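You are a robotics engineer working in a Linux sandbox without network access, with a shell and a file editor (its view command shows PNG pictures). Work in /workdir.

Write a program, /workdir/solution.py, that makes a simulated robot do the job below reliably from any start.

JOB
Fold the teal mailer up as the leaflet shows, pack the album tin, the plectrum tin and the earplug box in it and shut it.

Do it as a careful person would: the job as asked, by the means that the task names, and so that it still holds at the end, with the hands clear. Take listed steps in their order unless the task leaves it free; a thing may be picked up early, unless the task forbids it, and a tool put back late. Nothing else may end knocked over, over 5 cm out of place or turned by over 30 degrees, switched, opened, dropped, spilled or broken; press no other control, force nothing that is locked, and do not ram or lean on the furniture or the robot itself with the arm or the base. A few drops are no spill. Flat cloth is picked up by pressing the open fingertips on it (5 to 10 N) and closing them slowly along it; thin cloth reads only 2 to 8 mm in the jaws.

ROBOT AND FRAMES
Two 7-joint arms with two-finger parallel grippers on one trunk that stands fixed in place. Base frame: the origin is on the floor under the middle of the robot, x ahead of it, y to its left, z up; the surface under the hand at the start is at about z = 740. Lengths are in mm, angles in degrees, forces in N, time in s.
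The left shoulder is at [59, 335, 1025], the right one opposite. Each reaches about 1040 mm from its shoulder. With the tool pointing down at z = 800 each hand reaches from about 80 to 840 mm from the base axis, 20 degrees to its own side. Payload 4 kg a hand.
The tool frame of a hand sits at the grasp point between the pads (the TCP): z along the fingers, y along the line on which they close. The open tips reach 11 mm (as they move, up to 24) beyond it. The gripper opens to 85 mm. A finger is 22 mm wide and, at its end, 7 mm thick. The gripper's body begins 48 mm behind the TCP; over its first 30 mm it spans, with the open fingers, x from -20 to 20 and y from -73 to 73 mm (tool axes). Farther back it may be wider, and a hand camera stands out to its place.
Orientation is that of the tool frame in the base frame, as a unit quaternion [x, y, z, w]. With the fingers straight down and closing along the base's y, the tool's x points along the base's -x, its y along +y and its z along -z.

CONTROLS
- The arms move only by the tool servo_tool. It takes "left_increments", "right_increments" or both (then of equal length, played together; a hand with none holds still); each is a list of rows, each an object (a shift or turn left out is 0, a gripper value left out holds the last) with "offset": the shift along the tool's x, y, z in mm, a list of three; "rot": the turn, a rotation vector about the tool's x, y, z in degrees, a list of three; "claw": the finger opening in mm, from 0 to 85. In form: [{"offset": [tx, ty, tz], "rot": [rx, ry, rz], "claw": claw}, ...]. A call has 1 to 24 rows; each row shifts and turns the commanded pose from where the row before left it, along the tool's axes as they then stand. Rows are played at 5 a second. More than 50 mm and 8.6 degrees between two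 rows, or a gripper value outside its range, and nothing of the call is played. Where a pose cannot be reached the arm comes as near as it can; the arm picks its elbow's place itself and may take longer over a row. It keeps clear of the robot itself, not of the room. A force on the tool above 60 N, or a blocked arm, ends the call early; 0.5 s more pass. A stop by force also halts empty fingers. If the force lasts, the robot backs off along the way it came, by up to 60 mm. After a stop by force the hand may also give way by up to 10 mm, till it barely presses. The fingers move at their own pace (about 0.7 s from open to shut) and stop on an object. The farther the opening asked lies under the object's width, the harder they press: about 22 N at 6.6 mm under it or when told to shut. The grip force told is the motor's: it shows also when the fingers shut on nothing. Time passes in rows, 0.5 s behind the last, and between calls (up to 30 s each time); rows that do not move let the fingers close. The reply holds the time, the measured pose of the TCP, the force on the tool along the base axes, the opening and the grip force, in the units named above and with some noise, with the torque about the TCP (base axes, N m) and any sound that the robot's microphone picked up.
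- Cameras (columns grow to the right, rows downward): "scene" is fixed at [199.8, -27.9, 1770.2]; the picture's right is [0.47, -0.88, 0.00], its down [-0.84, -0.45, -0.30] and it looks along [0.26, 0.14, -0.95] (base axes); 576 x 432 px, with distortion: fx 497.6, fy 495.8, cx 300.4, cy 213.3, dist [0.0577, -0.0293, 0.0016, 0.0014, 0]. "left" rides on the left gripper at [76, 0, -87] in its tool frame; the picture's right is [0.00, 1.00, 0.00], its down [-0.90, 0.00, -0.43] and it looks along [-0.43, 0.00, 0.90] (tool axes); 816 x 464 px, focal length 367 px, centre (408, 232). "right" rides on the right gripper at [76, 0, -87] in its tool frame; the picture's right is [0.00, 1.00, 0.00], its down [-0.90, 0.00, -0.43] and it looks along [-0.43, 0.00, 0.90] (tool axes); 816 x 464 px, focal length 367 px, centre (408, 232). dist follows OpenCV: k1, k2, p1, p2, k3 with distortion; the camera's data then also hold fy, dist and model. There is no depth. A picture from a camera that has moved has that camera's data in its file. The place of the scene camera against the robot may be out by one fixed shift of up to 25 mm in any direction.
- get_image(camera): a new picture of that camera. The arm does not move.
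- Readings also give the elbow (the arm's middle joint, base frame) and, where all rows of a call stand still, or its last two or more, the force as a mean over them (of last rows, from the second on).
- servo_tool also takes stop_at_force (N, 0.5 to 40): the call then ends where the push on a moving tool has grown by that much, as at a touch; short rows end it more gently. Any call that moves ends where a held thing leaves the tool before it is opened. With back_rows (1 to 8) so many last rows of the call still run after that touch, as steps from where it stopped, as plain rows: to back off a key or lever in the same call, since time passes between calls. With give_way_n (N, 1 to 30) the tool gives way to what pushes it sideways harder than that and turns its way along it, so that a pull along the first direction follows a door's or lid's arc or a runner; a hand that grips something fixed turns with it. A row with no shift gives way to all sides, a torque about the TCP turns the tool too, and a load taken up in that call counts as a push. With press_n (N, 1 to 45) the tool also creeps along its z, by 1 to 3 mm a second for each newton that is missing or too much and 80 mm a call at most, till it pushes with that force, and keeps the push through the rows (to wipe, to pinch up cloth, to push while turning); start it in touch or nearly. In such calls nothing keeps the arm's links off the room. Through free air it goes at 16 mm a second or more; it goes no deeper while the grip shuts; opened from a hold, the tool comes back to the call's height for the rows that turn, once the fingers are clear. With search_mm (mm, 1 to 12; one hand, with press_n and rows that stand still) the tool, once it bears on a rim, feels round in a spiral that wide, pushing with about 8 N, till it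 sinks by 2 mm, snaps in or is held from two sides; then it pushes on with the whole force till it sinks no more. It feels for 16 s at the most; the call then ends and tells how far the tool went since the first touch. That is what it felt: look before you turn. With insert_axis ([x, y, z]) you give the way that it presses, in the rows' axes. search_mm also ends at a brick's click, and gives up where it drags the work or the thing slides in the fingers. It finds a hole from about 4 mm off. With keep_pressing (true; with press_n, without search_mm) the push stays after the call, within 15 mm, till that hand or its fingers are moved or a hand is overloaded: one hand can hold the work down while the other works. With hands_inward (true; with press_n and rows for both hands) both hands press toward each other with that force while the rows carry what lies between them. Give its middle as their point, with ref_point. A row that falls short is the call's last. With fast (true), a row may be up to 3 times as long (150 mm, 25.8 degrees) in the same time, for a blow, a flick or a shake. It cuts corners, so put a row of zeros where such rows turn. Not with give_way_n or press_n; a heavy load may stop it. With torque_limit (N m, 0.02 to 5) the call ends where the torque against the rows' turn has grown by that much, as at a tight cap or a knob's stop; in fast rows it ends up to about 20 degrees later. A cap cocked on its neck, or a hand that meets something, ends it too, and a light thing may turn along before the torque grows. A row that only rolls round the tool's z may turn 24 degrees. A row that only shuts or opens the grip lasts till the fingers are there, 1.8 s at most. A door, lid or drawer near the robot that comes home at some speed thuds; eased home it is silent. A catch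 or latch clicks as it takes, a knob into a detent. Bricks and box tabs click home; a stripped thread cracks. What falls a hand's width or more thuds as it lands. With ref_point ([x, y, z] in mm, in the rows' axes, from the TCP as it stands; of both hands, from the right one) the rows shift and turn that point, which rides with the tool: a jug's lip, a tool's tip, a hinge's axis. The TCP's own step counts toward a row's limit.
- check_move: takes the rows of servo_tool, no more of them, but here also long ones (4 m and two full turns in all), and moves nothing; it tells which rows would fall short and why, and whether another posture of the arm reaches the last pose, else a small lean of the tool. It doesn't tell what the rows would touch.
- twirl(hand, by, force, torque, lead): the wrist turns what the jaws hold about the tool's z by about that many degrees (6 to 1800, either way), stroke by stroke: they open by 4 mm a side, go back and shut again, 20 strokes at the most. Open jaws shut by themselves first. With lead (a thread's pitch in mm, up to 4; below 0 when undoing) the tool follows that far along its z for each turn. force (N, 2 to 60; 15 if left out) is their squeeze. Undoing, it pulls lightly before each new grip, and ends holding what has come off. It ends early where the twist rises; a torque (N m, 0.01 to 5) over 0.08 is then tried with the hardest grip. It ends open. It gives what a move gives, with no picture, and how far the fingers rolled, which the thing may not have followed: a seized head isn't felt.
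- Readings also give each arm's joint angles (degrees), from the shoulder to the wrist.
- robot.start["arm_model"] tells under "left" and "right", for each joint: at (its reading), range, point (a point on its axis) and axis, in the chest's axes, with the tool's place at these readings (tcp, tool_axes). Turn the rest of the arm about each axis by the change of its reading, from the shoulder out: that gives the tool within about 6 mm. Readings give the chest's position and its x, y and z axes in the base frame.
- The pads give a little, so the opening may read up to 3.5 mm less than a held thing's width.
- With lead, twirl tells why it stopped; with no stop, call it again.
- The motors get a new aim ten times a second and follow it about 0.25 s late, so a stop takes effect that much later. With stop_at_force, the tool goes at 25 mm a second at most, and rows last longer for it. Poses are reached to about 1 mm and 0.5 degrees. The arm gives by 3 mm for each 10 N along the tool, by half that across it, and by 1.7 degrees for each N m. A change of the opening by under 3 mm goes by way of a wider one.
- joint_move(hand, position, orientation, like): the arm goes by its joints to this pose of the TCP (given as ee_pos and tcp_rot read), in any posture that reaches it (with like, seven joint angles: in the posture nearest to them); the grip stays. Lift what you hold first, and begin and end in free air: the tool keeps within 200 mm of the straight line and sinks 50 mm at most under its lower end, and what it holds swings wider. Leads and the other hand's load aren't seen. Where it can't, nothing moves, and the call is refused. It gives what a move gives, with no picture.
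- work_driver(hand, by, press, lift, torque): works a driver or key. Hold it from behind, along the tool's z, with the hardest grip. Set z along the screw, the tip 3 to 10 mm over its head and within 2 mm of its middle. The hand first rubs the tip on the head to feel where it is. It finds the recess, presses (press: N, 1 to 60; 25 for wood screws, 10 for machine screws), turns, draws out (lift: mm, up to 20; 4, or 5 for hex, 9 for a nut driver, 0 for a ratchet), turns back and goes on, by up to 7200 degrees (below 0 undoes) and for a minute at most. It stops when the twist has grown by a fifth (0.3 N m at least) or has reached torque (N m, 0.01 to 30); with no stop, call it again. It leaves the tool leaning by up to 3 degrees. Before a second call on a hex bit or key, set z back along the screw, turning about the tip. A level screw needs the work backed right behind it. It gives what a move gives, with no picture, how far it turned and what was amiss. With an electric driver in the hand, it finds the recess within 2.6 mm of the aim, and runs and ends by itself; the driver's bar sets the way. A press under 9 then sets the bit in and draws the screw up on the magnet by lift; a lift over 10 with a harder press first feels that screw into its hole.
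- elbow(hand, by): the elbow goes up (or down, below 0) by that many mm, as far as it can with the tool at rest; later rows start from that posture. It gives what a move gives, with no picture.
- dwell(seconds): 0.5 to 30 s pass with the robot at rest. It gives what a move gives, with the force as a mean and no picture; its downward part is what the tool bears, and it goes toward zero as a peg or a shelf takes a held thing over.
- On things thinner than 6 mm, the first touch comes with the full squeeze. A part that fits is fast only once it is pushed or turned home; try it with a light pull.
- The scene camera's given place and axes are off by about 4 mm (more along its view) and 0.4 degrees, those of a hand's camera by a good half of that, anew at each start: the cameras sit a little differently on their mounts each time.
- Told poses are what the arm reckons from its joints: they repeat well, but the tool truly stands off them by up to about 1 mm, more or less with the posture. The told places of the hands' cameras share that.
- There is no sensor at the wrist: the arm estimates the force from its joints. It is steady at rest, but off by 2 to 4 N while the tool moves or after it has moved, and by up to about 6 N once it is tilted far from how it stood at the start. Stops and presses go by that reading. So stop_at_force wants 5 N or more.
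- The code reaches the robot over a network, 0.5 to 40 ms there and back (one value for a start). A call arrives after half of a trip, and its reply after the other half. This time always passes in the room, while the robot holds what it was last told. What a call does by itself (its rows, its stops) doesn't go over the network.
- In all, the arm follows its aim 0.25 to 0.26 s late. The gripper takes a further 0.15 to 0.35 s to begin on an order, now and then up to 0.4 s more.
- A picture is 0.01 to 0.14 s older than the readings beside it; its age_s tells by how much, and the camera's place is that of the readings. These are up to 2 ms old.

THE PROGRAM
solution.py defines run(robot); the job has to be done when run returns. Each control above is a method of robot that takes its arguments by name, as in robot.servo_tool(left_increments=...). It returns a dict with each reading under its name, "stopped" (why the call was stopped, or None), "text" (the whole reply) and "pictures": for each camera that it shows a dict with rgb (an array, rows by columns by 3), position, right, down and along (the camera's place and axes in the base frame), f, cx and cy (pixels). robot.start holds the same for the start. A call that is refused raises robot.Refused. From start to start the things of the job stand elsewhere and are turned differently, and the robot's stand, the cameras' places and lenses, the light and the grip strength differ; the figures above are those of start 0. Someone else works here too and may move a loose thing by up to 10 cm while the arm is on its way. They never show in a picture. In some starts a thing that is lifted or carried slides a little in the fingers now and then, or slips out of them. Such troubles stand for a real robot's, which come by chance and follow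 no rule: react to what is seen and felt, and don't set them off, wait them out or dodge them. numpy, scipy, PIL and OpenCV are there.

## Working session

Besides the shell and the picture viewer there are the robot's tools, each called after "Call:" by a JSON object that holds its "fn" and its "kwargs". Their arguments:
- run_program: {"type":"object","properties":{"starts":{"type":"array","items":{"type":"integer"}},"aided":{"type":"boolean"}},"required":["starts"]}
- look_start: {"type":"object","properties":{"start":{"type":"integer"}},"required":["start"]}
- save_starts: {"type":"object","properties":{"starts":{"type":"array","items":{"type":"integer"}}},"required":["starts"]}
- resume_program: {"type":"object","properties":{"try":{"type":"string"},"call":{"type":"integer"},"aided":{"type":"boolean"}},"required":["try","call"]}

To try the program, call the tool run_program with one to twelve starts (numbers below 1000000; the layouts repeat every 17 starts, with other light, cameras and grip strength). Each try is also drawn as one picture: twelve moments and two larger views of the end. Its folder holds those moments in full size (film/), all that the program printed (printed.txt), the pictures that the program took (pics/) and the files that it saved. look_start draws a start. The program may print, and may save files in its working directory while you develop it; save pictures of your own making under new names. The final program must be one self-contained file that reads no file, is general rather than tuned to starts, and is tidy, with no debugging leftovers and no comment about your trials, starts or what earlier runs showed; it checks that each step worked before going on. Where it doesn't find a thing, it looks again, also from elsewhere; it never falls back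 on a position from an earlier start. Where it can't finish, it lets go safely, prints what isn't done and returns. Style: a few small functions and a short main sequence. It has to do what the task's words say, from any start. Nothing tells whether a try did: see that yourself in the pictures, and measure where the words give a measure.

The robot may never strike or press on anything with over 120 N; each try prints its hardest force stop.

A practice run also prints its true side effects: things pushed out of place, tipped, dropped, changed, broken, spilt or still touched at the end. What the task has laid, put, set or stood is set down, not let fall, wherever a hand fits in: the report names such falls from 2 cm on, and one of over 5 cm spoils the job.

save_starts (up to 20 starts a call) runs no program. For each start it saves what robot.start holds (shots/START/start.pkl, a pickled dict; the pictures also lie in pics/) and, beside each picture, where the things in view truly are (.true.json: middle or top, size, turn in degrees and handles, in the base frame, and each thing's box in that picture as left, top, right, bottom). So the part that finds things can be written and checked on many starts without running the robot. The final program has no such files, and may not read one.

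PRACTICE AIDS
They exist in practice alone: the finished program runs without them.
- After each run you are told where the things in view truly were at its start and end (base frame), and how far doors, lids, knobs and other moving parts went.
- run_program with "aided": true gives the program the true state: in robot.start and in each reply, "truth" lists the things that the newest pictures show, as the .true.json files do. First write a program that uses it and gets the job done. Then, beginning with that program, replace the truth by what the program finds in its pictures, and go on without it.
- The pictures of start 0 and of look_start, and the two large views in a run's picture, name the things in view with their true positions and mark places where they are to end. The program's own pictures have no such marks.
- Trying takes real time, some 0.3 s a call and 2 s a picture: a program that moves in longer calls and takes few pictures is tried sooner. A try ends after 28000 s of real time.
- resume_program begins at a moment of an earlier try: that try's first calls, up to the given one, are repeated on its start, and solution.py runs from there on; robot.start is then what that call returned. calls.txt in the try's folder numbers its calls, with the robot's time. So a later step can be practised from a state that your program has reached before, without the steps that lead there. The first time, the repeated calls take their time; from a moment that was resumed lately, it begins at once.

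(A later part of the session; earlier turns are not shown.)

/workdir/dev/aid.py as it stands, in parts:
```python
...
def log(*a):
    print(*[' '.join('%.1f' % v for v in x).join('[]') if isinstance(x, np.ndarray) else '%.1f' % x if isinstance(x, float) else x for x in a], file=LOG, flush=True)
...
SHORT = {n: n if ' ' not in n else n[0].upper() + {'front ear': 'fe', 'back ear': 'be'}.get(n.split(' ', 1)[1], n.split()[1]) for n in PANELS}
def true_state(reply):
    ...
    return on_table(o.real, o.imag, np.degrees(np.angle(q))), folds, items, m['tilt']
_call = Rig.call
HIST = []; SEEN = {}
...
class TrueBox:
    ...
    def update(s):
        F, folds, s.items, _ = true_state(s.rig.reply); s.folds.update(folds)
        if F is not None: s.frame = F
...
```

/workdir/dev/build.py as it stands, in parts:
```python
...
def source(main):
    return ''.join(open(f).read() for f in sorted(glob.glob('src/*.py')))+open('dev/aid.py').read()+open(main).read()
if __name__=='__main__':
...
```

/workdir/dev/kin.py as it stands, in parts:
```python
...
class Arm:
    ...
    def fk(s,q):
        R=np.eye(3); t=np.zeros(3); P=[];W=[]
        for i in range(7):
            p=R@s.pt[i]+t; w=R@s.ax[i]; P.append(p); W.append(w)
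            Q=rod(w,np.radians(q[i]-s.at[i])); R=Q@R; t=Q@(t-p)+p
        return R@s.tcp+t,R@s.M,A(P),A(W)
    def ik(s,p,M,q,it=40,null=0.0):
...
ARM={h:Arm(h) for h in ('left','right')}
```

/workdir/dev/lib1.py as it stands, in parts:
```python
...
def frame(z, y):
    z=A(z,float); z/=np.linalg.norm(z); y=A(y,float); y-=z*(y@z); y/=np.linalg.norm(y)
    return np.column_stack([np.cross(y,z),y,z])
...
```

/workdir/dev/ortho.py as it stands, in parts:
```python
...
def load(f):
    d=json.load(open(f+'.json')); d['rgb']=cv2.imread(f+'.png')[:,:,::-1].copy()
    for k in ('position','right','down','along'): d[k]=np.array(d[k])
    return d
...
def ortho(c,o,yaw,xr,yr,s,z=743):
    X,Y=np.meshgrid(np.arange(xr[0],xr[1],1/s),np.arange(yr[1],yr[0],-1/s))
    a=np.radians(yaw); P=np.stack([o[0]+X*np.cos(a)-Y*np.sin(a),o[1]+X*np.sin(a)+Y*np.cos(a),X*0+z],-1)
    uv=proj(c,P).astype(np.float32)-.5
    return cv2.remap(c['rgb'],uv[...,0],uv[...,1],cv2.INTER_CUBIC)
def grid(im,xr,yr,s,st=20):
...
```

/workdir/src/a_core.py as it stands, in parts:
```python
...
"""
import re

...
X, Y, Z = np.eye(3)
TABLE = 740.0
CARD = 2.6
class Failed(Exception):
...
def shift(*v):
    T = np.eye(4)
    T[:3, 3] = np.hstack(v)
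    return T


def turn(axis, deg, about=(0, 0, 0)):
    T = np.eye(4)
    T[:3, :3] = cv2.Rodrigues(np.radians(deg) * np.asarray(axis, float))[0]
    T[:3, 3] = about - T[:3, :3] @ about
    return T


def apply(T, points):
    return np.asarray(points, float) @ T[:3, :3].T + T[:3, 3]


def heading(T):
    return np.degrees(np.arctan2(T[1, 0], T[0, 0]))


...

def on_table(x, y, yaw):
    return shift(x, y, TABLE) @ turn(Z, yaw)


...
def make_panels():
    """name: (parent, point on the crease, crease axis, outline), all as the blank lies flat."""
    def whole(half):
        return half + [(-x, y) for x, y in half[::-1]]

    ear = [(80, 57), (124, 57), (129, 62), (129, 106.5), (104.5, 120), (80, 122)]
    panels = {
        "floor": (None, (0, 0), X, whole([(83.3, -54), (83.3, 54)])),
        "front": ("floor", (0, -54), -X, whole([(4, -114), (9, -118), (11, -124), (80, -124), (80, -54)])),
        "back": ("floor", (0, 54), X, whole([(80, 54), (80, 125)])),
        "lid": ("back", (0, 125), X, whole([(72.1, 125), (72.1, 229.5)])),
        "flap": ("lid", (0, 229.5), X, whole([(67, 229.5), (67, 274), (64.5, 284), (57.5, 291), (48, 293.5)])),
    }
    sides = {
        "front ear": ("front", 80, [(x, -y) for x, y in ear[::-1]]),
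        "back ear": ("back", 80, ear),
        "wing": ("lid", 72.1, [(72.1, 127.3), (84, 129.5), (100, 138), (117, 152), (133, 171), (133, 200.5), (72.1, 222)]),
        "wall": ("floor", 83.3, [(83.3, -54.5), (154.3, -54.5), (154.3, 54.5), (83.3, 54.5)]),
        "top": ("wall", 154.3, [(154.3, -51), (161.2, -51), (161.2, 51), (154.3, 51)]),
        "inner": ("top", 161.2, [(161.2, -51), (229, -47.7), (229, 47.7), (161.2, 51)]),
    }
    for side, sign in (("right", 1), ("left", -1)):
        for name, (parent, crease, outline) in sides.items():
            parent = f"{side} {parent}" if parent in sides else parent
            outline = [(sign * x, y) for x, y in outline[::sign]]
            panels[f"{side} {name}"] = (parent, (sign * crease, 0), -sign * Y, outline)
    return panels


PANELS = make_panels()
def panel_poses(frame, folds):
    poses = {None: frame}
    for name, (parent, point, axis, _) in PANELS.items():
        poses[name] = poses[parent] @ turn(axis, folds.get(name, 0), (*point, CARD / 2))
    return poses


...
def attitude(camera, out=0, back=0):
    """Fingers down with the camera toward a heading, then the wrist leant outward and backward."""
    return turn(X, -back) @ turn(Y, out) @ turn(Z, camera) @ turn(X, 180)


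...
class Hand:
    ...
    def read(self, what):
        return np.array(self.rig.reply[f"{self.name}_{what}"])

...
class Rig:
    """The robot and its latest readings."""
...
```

View /tmp/a.png

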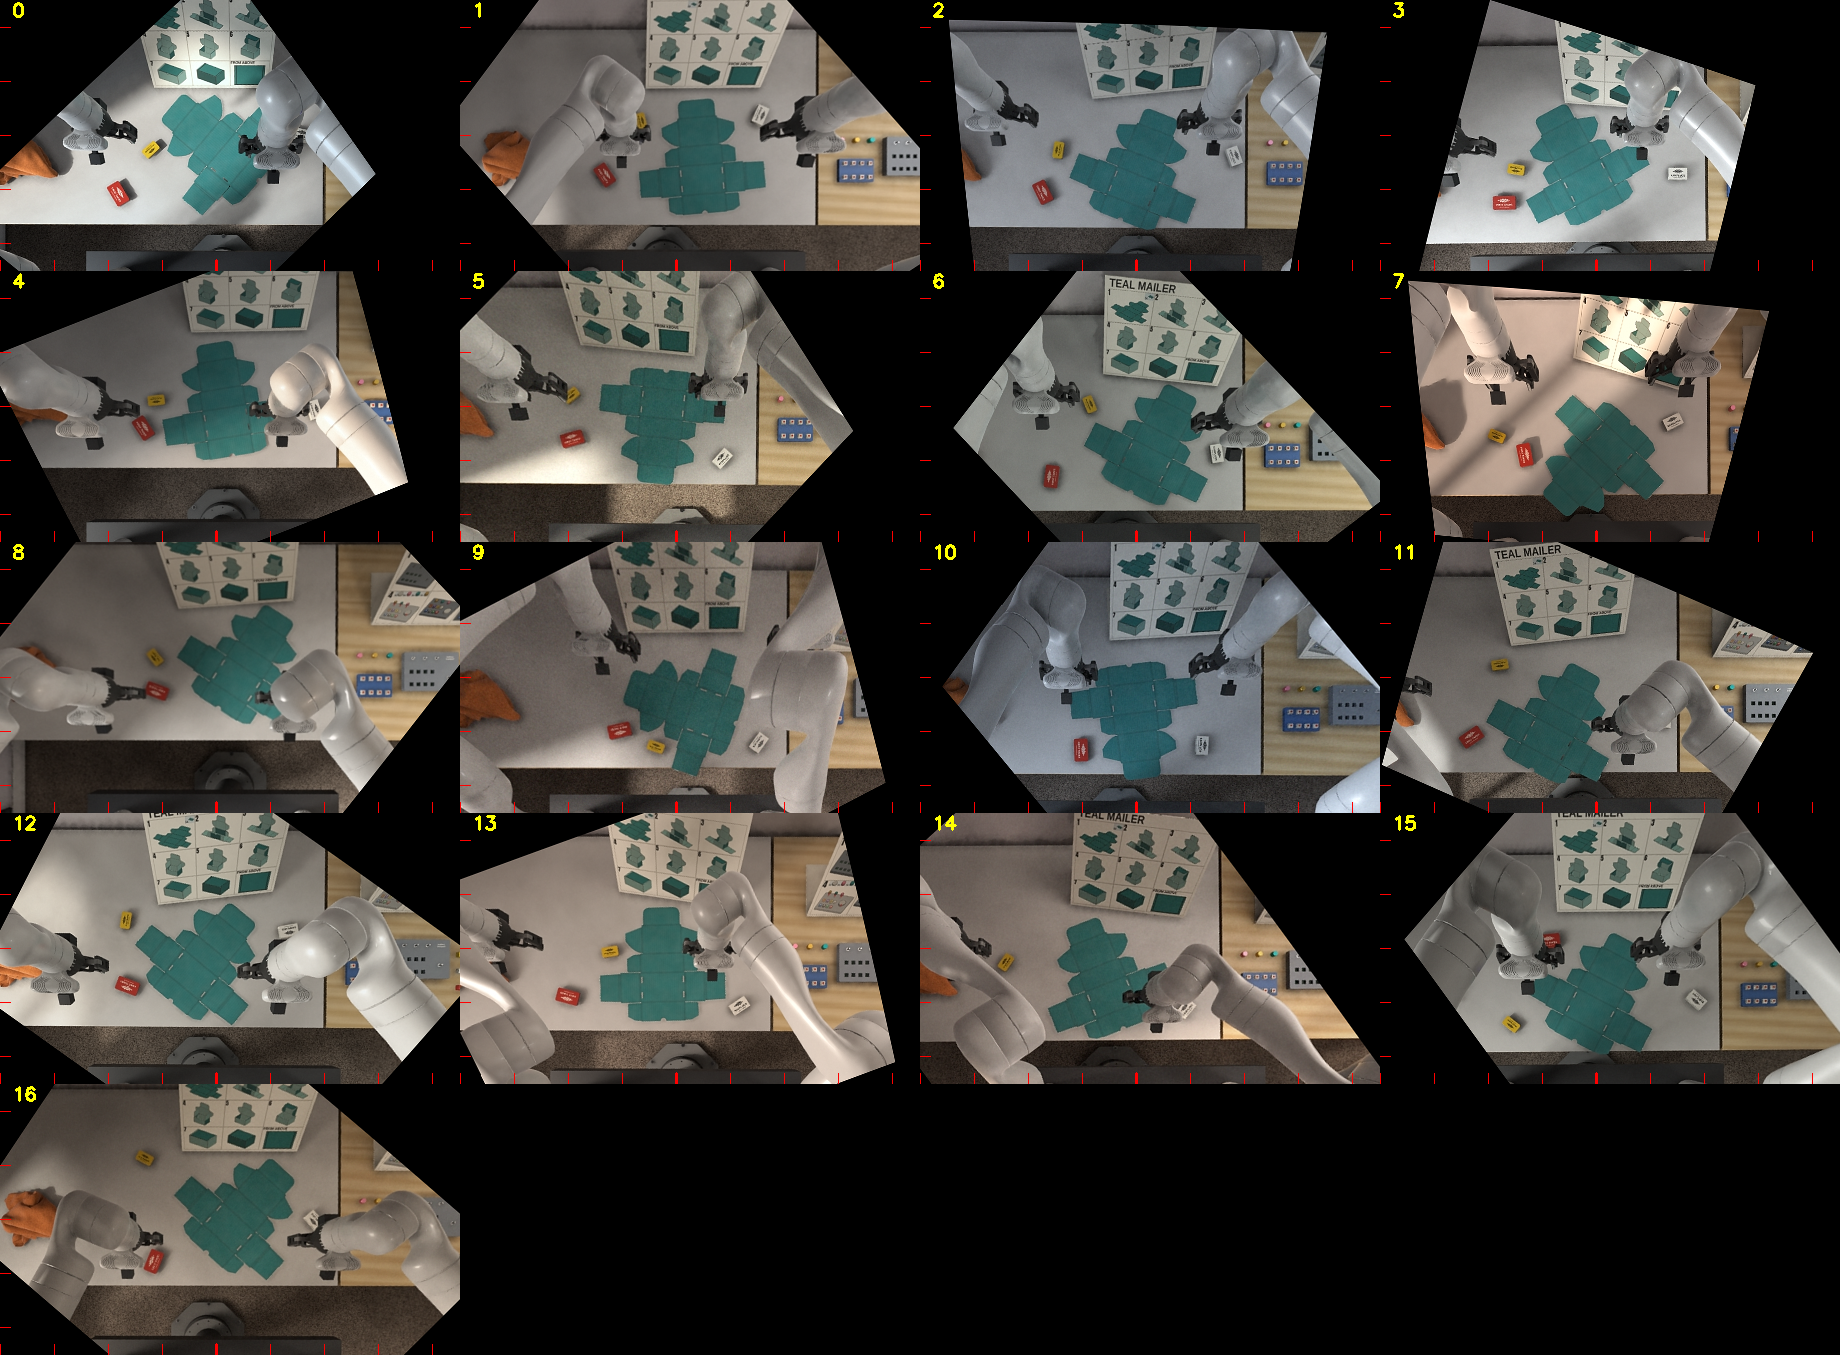

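```bash
cd /workdir && cat dev/kin.py | head -40; cat > /tmp/k.py <<'E'
import sys; sys.path.insert(0,'/workdir/dev')
from kin import *
exec(open('/workdir/src/a_core.py').read())
A=ARM['right']
def go(q,T,tag):
    for _ in range(4): q,e,er=A.ik(T[:3,3],T[:3,:3],q)
    cam=apply(T,(76,0,-87)); print(tag,np.round(q),round(e,1),round(er,1),'elbow',A.fk(q)[2][3].round(),'cam',cam.round()); return q
q0=np.array([-10,25,-38,82,15,78,150.])
F=on_table(480,0,-90)
for p,att in (((240,-10,380),attitude(270,0,20)),((240,100,380),attitude(270,0,0)),((240,-30,340),attitude(270,0,15)),((272,50,288),attitude(180,57))):
    go(q0,F@shift(p)@att,str(p))
for x,y in ((325,-50),(325,100),(600,-100),(600,180),(380,180),(540,100)):
    go(q0,on_table(x,y,-90)@shift(272,50,288)@attitude(180,57),str((x,y)))
E
python3 /tmp/k.py; cat start0/pics/000_left.json; for i in 1 2 3 4 5 6 7 8; do python3 -c "
import json,glob;d=json.load(open(glob.glob('shots/$i/pics/*left.json')[0]));print({k:d[k] for k in d if k not in ('position','right','down','along')})"; done
```

```text
import numpy as np, pickle
from scipy.spatial.transform import Rotation as Rot
A=np.array
AM=pickle.load(open('/workdir/shots/13/start.pkl','rb'))['arm_model']
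CH=A([0,0,1024.8])
def rod(a,t):
    K=A([[0,-a[2],a[1]],[a[2],0,-a[0]],[-a[1],a[0],0]]); return np.eye(3)+np.sin(t)*K+(1-np.cos(t))*K@K
class Arm:
    def __init__(s,h):
        m=AM[h]; s.at=A(m['at']); s.rng=A(m['range']); s.pt=A(m['point'])+CH; s.ax=A(m['axis']); s.ax/=np.linalg.norm(s.ax,axis=1)[:,None]
        s.tcp=A(m['tcp'])+CH; s.M=Rot.from_matrix(A(m['tool_axes']).T).as_matrix()
    def fk(s,q):
        R=np.eye(3); t=np.zeros(3); P=[];W=[]
        for i in range(7):
            p=R@s.pt[i]+t; w=R@s.ax[i]; P.append(p); W.append(w)
            Q=rod(w,np.radians(q[i]-s.at[i])); R=Q@R; t=Q@(t-p)+p
        return R@s.tcp+t,R@s.M,A(P),A(W)
    def ik(s,p,M,q,it=40,null=0.0):
        q=A(q,float)
        for _ in range(it):
            p0,M0,P,W=s.fk(q); e=np.r_[(p-p0)/300,Rot.from_matrix(M@M0.T).as_rotvec()]
            if np.linalg.norm(e)<1e-4 and not null: break
            J=np.vstack([np.cross(W,p0-P).T/300,W.T]); e=e*min(1,.3/max(1e-9,np.linalg.norm(e)))
            for k in range(3):
                Ji=J.T@np.linalg.inv(J@J.T+1e-3*np.eye(6)); d=np.degrees(Ji@e)
                if null:
                    u=(q-s.rng.mean(1))/(s.rng[:,1]-s.rng[:,0])*2; d=d-(np.eye(7)-Ji@J)@(u**5)*null*(_<it-6)
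                bad=((q+d<s.rng[:,0])&(q<=s.rng[:,0]+1e-6))|((q+d>s.rng[:,1])&(q>=s.rng[:,1]-1e-6))
                if not bad.any(): break
                J[:,bad]=0
            q=np.clip(q+d,s.rng[:,0],s.rng[:,1])
        p0,M0,P,W=s.fk(q)
        return q,np.linalg.norm(p-p0),np.degrees(np.linalg.norm(Rot.from_matrix(M@M0.T).as_rotvec()))
ARM={h:Arm(h) for h in ('left','right')}
(240, -10, 380) [ -7.  34. -37.  55.  12. 114. 155.] 0.0 0.0 elbow [ 290. -366. 1375.] cam [ 428. -240. 1228.]
(240, 100, 380) [ -6.  35. -36.  50.  20. 100. 158.] 0.0 0.0 elbow [ 295. -360. 1373.] cam [ 504. -240. 1207.]
(240, -30, 340) [-12.  28. -38.  72.  11. 100. 155.] 0.0 0.0 elbow [ 247. -376. 1399.] cam [ 399. -240. 1184.]
(272, 50, 288) [-41.  40. -30.  86. -37.  79. 118.] 0.0 0.0 elbow [ 257. -509. 1351.] cam [ 530. -304. 1139.]
(325, -50) [-57.  27. -25. 108. -35.  84. 137.] 0.0 0.0 elbow [ 156. -489. 1402.] cam [ 375. -354. 1139.]
(325, 100) [-45.  20. -34. 120. -49.  67. 131.] 0.0 0.0 elbow [ 155. -435. 1421.] cam [ 375. -204. 1139.]
(600, -100) [-36.  60. -28.  43. -30.  99. 106.] 0.0 0.0 elbow [ 350. -547. 1239.] cam [ 650. -404. 1139.]
(600, 180) [-18.  50. -34.  66. -34.  67.  99.] 0.0 0.0 elbow [ 364. -436. 1296.] cam [ 650. -124. 1139.]
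(380, 180) [-33.  26. -40. 113. -52.  55. 121.] 0.0 0.0 elbow [ 209. -434. 1404.] cam [ 430. -124. 1139.]
(540, 100) [-29.  44. -33.  79. -37.  70. 109.] 0.0 0.0 elbow [ 309. -476. 1331.] cam [ 590. -204. 1139.]
{"position": [423.2, 216.2, 1120.1], "right": [-0.0003, 1.0, 0.0008], "down": [0.9027, -0.0, 0.4301], "along": [0.4301, 0.0007, -0.9027], "f": 366.7, "cx": 408.0, "cy": 232.0, "age_s": 0.047}{'f': 366.7, 'cx': 408.0, 'cy': 232.0, 'age_s': 0.013}
{'f': 366.7, 'cx': 408.0, 'cy': 232.0, 'age_s': 0.108}
{'f': 366.7, 'cx': 408.0, 'cy': 232.0, 'age_s': 0.047}
{'f': 366.7, 'cx': 408.0, 'cy': 232.0, 'age_s': 0.019}
{'f': 366.7, 'cx': 408.0, 'cy': 232.0, 'age_s': 0.117}
{'f': 366.7, 'cx': 408.0, 'cy': 232.0, 'age_s': 0.044}
{'f': 366.7, 'cx': 408.0, 'cy': 232.0, 'age_s': 0.048}
{'f': 366.7, 'cx': 408.0, 'cy': 232.0, 'age_s': 0.027}
```

```bash
cd /workdir && cat > /tmp/o.py <<'E'
import sys,pickle; sys.path.insert(0,'dev')
from ortho import *
H=pickle.load(open('runs/036_start1/hist.pkl','rb')); ims=[]
for n,name in ((132,'album tin'),(141,'plectrum tin'),(150,'earplug box')):
    h=next(h for h in H if h['n']==n); c=list(h['pic'].values())[0]; c={k:np.array(v) if isinstance(v,list) else v for k,v in c.items()}
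    t=next(t for t in h['reply']['truth'] if t['name']==name)
    o=ortho(c,t['centre'],t['yaw'],(-55,55),(-40,40),4,756); ims.append(grid(o,(-55,55),(-40,40),4,10))
    print(name,o[160,220+int(t['size'][0]*1.8)],o[5,5],[o[160,220+int(t['size'][0]*2)+4*k,1] for k in range(-2,12)],o[120:150,200:240].mean((0,1)))
cv2.imwrite('/tmp/a.png',np.hstack(ims)); print(cv2.__version__, type(h['pic']), c.keys())
E
python3 /tmp/o.py
```

```text
album tin [139  45  37] [148 134 126] [np.uint8(50), np.uint8(41), np.uint8(85), np.uint8(80), np.uint8(75), np.uint8(78), np.uint8(88), np.uint8(97), np.uint8(105), np.uint8(109), np.uint8(110), np.uint8(114), np.uint8(114), np.uint8(116)] [178.68833333 133.29416667 119.00916667]
plectrum tin [177 132  39] [145 133 124] [np.uint8(126), np.uint8(157), np.uint8(97), np.uint8(78), np.uint8(80), np.uint8(89), np.uint8(97), np.uint8(107), np.uint8(121), np.uint8(123), np.uint8(127), np.uint8(129), np.uint8(131), np.uint8(134)] [112.66666667  84.35333333  41.905     ]
earplug box [203 200 187] [168 161 155] [np.uint8(103), np.uint8(112), np.uint8(81), np.uint8(74), np.uint8(79), np.uint8(90), np.uint8(95), np.uint8(105), np.uint8(119), np.uint8(117), np.uint8(119), np.uint8(125), np.uint8(130), np.uint8(135)] [106.50333333 101.68666667  94.05416667]
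4.12.0 <class 'dict'> dict_keys(['position', 'right', 'down', 'along', 'f', 'cx', 'cy', 'age_s', 'rgb'])
```

View /tmp/a.png

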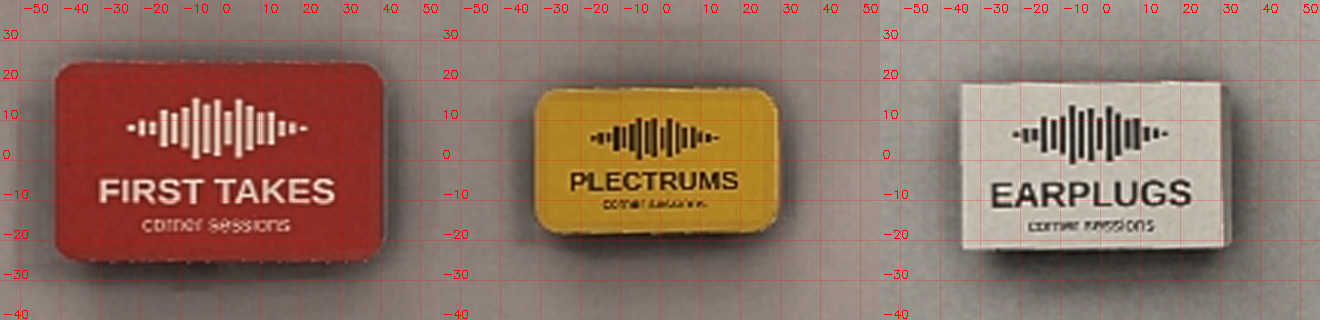

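```bash
cd /workdir && mkdir -p old && cp -r src old/src036 && cp dev/aid.py old/aid036.py && python3 - <<'E'
s=open('src/a_core.py').read()
s=s.replace('''whole([(4, -114), (9, -118), (11, -124), (80, -124), (80, -54)])''','''whole([(80, -124), (80, -54)])''')
s=s.replace('''def on_table(x, y, yaw):
    return shift(x, y, TABLE) @ turn(Z, yaw)
''','''def unit(vectors):
    return vectors / (np.linalg.norm(vectors, axis=-1, keepdims=True) + 1e-9)


def on_table(x, y, yaw, height=0):
    return shift(x, y, TABLE + height) @ turn(Z, yaw)
''')
open('src/a_core.py','w').write(s)
E
cat > src/b_see.py <<'E'


# ---------------------------------------------------------------- seeing the mailer

# A state is a dict of the mailer's place, the angle of each fold and the error of each camera's mount.
PLACE = ("x", "y", "yaw")
FOLDS = tuple(PANELS)[1:]
MOUNTS = {(hand, i): slack for hand in ("left", "right") for i, slack in enumerate((2, 2, 2, 0.25, 0.25, 0.25))}


def frame_of(state):
    return on_table(*(state[key] for key in PLACE))


class View:
    """A new picture from a hand's camera."""

    def __init__(self, name, picture):
        self.name, self.told = name, shift(picture["position"])
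        self.told[:3, :3] = np.transpose([picture[axis] for axis in ("right", "down", "along")])
        self.focal, self.centre = picture["f"], (picture["cx"] - 0.5, picture["cy"] - 0.5)
        rgb = cv2.GaussianBlur(np.asarray(picture["rgb"], np.float32), (0, 0), 0.6)
        rows, columns = np.indices(rgb.shape[:2])
        aside = abs(columns - picture["cx"])
        self.clear = np.float32((aside < 108) | (rows < 272 + 0.55 * np.maximum(aside - 175, 0)))  # of the open fingers
        self.green = rgb[..., 1] - rgb[..., 0]
        self.teal = self.green / (rgb[..., 1] + rgb[..., 0] + 12)
        self.tone = np.log((rgb + 15) / (np.median(rgb[self.clear > 0], axis=0) + 15))
        self.gain = (np.where(self.teal > 0.18, 1, -1.0 * (rgb[..., 1] > 45)) * self.clear)[1::3, 1::3]

    def from_base(self, state):
        error = [state[self.name, i] for i in range(6)]
        return np.linalg.inv(self.told @ shift(error[:3]) @ turn(error[3:], 1))

    def panels(self, state):
        return panel_poses(self.from_base(state) @ frame_of(state), state)

    def pixels(self, points):
        return np.float32(points[..., :2] / np.maximum(points[..., 2:], 20) * self.focal + self.centre)

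    def sample(self, layer, points):
        return cv2.remap(layer, self.pixels(points), None, cv2.INTER_LINEAR)


def make_slab(name):
    """A panel's bounding planes, which of them are teal (the cut edges are not) and short strokes along its edges."""
    corners = np.array([(x, y, 0) for x, y in PANELS[name][3]])
    planes, teal, strokes = [(0, 0, 1, -CARD), (0, 0, -1, 0)], [True, True], []
    for start, end in zip(corners, np.roll(corners, -1, axis=0)):
        along, count = unit(end - start), int(np.linalg.norm(end - start) / 5)
        out = np.cross(along, Z)
        beyond = ((start + end) / 2 + out / 2)[:2]
        planes.append((*out, -out @ start))
        teal.append(any(cv2.pointPolygonTest(np.float32(panel[3]), beyond, False) > 0 for panel in PANELS.values()))
        strokes += [(p + z * Z, p + z * Z + along) for p in np.linspace(start, end, count + 2)[1:-1] for z in (0, CARD)]
    return corners + CARD / 2 * Z, np.array(planes), np.array(teal), np.array(strokes)


CORNERS, PLANES, PRINTED, STROKES = (dict(zip(PANELS, part)) for part in zip(*map(make_slab, PANELS)))
OWNER = np.repeat(np.arange(len(PANELS)), [len(STROKES[name]) for name in PANELS])


def strokes_at(poses):
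    return np.concatenate([apply(poses[name], STROKES[name]) for name in PANELS]).swapaxes(0, 1)


def cast(poses, rays):
    """The panel that each ray from the camera meets first, and whether it is teal there."""
    depth, panel, teal = np.full(len(rays), np.inf), np.full(len(rays), -1), np.zeros(len(rays), bool)
    for index, name in enumerate(PANELS):
        planes = PLANES[name] @ np.linalg.inv(poses[name])
        speed = rays @ planes[:, :3].T + 1e-9
        reach = -planes[:, 3] / speed
        enter, leave = np.where(speed < 0, reach, -np.inf), np.where(speed > 0, reach, np.inf)
        hit = enter.max(1) < np.minimum(leave.min(1), depth)
        depth[hit], panel[hit], teal[hit] = enter[hit].max(1), index, PRINTED[name][enter[hit].argmax(1)]
    return panel, teal


def match_edges(view, state, span):
    """Which strokes should show as a border of the teal, the way across each, and how far off the border is seen."""
    poses = view.panels(state)
    points, ends = strokes_at(poses)
    across = unit(np.cross(ends, points))
    (panel_a, teal_a), (panel_b, teal_b) = cast(poses, points - across), cast(poses, points + across)
    across *= np.where(teal_a, 1, -1)[:, None]
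    offsets = np.arange(-span - 2, span + 2.1, 0.5)
    lines = points[:, None] + offsets[:, None] * across[:, None]
    green, teal, clear = (view.sample(layer, lines) for layer in (view.green, view.teal, view.clear))
    shown = (teal_a != teal_b) & ((panel_a == OWNER) | (panel_b == OWNER)) & (clear.min(1) > 0.9)
    drop = green[:, 1:-5] - green[:, 5:-1]
    border = (drop[:, 1:-1] >= np.maximum(drop[:, :-2], drop[:, 2:]).clip(4)) & (teal[:, 1:-7] - teal[:, 7:-1] > 0.08)
    misses = np.where(border, offsets[4:-4], 1e3)
    return shown, across[shown], np.take_along_axis(misses, abs(misses).argmin(1)[:, None], 1)[shown, 0]


def fit_edges(views, state, slack):
    """The state that best lays the blank's edges on the pictures, and the share of them that is then met."""
    def leverage(view, shown, across):
        now, *nudged = (strokes_at(view.panels(s))[0, shown] for s in (state, *({**state, k: state[k] + 0.01} for k in slack)))
        return np.einsum("kni,ni->nk", nudged - now, across) / 0.01

    stiffness, moved = np.diag(4 / np.array(list(slack.values())) ** 2), np.zeros(len(slack))
    for span in (14, 11, 8, 6, 4, 3):
        matches = [match_edges(view, state, span) for view in views]
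        levers = np.vstack([leverage(view, *match[:2]) for view, match in zip(views, matches)])
        misses, step = np.concatenate([match[2] for match in matches]), np.zeros(len(slack))
        for _ in range(8):
            weighted = levers.T / (1 + ((misses - levers @ step) / (span / 2.5)) ** 2) ** 2
            step = np.linalg.solve(weighted @ levers + stiffness, weighted @ misses - stiffness @ moved)
        state, moved = {**state, **{key: state[key] + by for key, by in zip(slack, step)}}, moved + step
    return state, np.sum(abs(misses) < 2) / (len(misses) + 20)


def overlap(views, state):
    """How well the blank's outline covers what is teal in the pictures."""
    total = 0
    for view in views:
        poses, covered = view.panels(state), np.zeros(view.gain.shape, np.uint8)
        for name in PANELS:
            cv2.fillConvexPoly(covered, np.int32((view.pixels(apply(poses[name], CORNERS[name])) - 1) * 16 / 3), 1, shift=4)
        total += view.gain[covered > 0].sum()
    return total


def fit_outline(views, state, keys):
    """A rough fit that gets over large errors in some of the state's values."""
    best = overlap(views, state)
    for step in (80, 40, 40, 20, 20, 20, 10, 10, 10, 5, 5):
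        for key, way in itertools.product(keys, (step, -step)):
            trial = {**state, key: state[key] + way}
            if (key in PLACE or -45 < trial[key] < 125) and (score := overlap(views, trial)) > best + 12:
                best, state = score, trial
    return state


# ---------------------------------------------------------------- seeing the table

def top_view(views, state, frame, half, step):
    """The colours, against the table's own, in a frame's XY plane: columns run along X, rows along Y."""
    ticks = np.arange(-half, half + step / 2, step)
    grid = np.dstack([*np.meshgrid(ticks, ticks), np.zeros((len(ticks),) * 2)])
    tone, weight = 0, 1e-3
    for view in views:
        points = apply(view.from_base(state) @ frame, grid)
        share = cv2.blur(cv2.erode(view.sample(view.clear, points), np.ones((7, 7))), (5, 5))[..., None]
        tone, weight = tone + view.sample(view.tone, points) * share, weight + share
    return tone / weight


def paint(shapes, half_size, step):
    """A pattern of coloured polygons, laid out like a top view."""
    size = 2 * np.int32(np.divide(half_size, step)) + 1
    canvas = np.zeros((*size[::-1] * 8, 3), np.float32)
    for outline, tone in shapes:
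        cv2.fillPoly(canvas, [np.int32((np.divide(outline, step) + size / 2) * 8)], tuple(map(float, tone)))
    return cv2.GaussianBlur(cv2.resize(canvas, size, interpolation=cv2.INTER_AREA), (0, 0), 0.7)


def best_match(plan, pattern, step, yaws):
    """How well a pattern fits a top view at best, and its pose in that view's frame."""
    found, middle = [], (len(plan) - 1) / 2
    for yaw in yaws:
        turned = cv2.warpAffine(plan, cv2.getRotationMatrix2D((middle, middle), float(yaw), 1), plan.shape[:2])
        size = pattern.shape[1::-1]
        likeness = cv2.matchTemplate(turned, pattern, cv2.TM_CCOEFF_NORMED)
        contrast = cv2.matchTemplate(turned, pattern, cv2.TM_CCOEFF) / (pattern.var(axis=(0, 1)).sum() * np.prod(size))
        _, score, _, corner = cv2.minMaxLoc(likeness * np.clip(contrast / 0.4, 0, 1))
        found.append((score, turn(Z, yaw) @ shift((np.add(corner, np.subtract(size, 1) / 2) - middle) * step, 0)))
    return max(found, key=lambda match: match[0])


# name: length, width, colour of the top and of its print
ITEMS = {"album tin": (82, 50, (0, -0.85, -0.95), (0.25, 0.05, 0.0)),
         "plectrum tin": (60, 36, (0.2, 0, -0.9), (-0.35, -0.45, -0.9)),
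         "earplug box": (66, 42, (0.2, 0.2, 0.17), (-0.4, -0.4, -0.42))}
ITEM_HEIGHT = 16


def item_pattern(name, step, margin):
    def oblong(x, y, middle=0):
        return np.array([(x, y), (-x, y), (-x, -y), (x, -y)]) + (0, middle)

    length, width, ground, ink = ITEMS[name]
    shadow = [(oblong(length / 2 + spread, width / 2 + spread), [tone] * 3) for spread, tone in ((7, -0.15), (4, -0.3))]
    logo = np.array([(-0.48, 0.165), (0, 0.35), (0.48, 0.165), (0, -0.02)])
    label = [(logo * width, ink), (oblong(0.59, 0.06, -0.155) * width, ink), (oblong(0.37, 0.02, -0.33) * width, ink)]
    return paint([*shadow, (oblong(length / 2, width / 2), ground), *label], (length / 2 + margin, width / 2 + margin), step)


def match_item(views, state, name, near, half, step, yaws, margin=10):
    """How well a thing's top is seen in a frame's plane, and its pose."""
    score, pose = best_match(top_view(views, state, near, half, step), item_pattern(name, step, margin), step, yaws)
    return score, near @ pose


def spot_item(views, state, name, near, half):
    """Where a thing's top is, within so much of a pose, or None."""
    _, rough = match_item(views, state, name, near, half, 2.5, range(0, 360, 12))
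    score, pose = max((match_item([view], state, name, rough, 70, 1, range(-12, 13, 2)) for view in views), key=lambda m: m[0])
    return pose if score > 0.62 else None
E
sed -i 's/^import re$/import itertools\nimport re/' src/a_core.py
cat > dev/lib.py <<'E'
import sys,pickle,glob,time,json,os
os.chdir('/workdir'); sys.path.insert(0,'/workdir/dev'); MOCK=1
for _f in sorted(glob.glob('src/[abc]*.py')): exec(compile(open(_f).read(),_f,'exec'))
_s=open('dev/aid.py').read(); exec(_s[:_s.index('_call = Rig.call')])
def hist(d): return pickle.load(open(glob.glob('runs/'+d)[0]+'/hist.pkl','rb'))
def blank_state(): return dict.fromkeys([*PLACE,*FOLDS,*MOUNTS],0.)
def views_of(h):
    out=[]
    for n,p in (h['pic'] or {}).items():
        if n!='scene': v=View(n,p); v.rgb=np.array(p['rgb']); out.append(v)
    return out
def draw(view,state,scale=2,span=3,crop=True):
    shown,across,miss=match_edges(view,state,span); p=view.pixels(strokes_at(view.panels(state))[0,shown])
    im=cv2.resize(view.rgb[:,:,::-1],None,fx=scale,fy=scale,interpolation=cv2.INTER_CUBIC)
    for q,m in zip(p,miss): cv2.circle(im,np.int32(((q+.5)*scale-.5)*16),16,(0,255,255) if abs(m)<2 else (0,0,255),-1,cv2.LINE_AA,4)
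    if crop and len(p):
        a=np.maximum(0,(p.min(0)-15)*scale).astype(int); b=((p.max(0)+15)*scale).astype(int); im=im[a[1]:b[1],a[0]:b[0]]
    return im
def sheet(ims,cols,path='/tmp/a.png'):
    H=max(i.shape[0] for i in ims); W=max(i.shape[1] for i in ims); M=np.zeros((-(-len(ims)//cols)*H,cols*W,3),np.uint8)
    for k,im in enumerate(ims): M[k//cols*H:k//cols*H+im.shape[0],k%cols*W:k%cols*W+im.shape[1]]=im
    cv2.imwrite(path,M)
E
cat > /tmp/p.py <<'E'
exec(open('/workdir/dev/lib.py').read())
H=hist('036_start1'); st=blank_state(); ims=[]; prev=[]
for h in H:
    F,f,_,_=true_state(h['reply']); st.update(f)
    if F is not None: st.update(x=F[0,3],y=F[1,3],yaw=heading(F))
    vs=views_of(h)
    if vs and prev:
        V=prev+vs; t=time.time(); s0={**st,'x':st['x']+5,'y':st['y']-4,'lid':st['lid']+6}
        s0=fit_outline(V,s0,[*PLACE,'lid']); t1=time.time()-t
        s,q=fit_edges(V,s0,{'x':20,'y':20,'yaw':10,**dict.fromkeys(FOLDS,5)})
        print(h['n'],'%.2f %.1fs %.1fs'%(q,t1,time.time()-t),{SHORT.get(k,k):round(float(s[k]-st[k]),1) for k in s if abs(s[k]-st[k])>(.3 if k in PLACE else 1.5)})
        if h['n'] in (92,192): ims+=[draw(v,s,1.6) for v in V]
    prev=vs
sheet(ims,2)
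E
python3 /tmp/p.py
```

```text
92 0.26 0.1s 0.4s {'x': -1.4, 'y': 2.3, 'back': 2.5, 'lid': 90.3, 'Lwall': 2.8, 'Ltop': -1.7}
129 0.82 0.1s 0.4s {'x': 2.1, 'y': -1.5, 'yaw': 1.1, 'back': 2.3, 'lid': -4.5, 'flap': 1.8, 'Lwing': -2.7, 'Lwall': -2.7}
159 0.74 0.1s 0.4s {'x': 2.3, 'y': -1.7, 'yaw': 1.0, 'front': 7.6, 'back': 2.1, 'lid': -4.1, 'Lwing': -2.7, 'Lwall': -2.1}
179 0.82 0.1s 0.4s {'x': 1.9, 'y': -0.9, 'yaw': 0.8, 'lid': 2.6}
192 0.84 0.1s 0.4s {'x': 2.1, 'y': -1.1, 'yaw': 1.0, 'lid': 2.9, 'flap': -1.5}
218 0.86 0.1s 0.4s {'x': 0.7, 'y': -0.5, 'yaw': 1.1, 'lid': 2.0, 'flap': -3.7, 'Rwall': -3.8, 'Lwall': -2.5}
```

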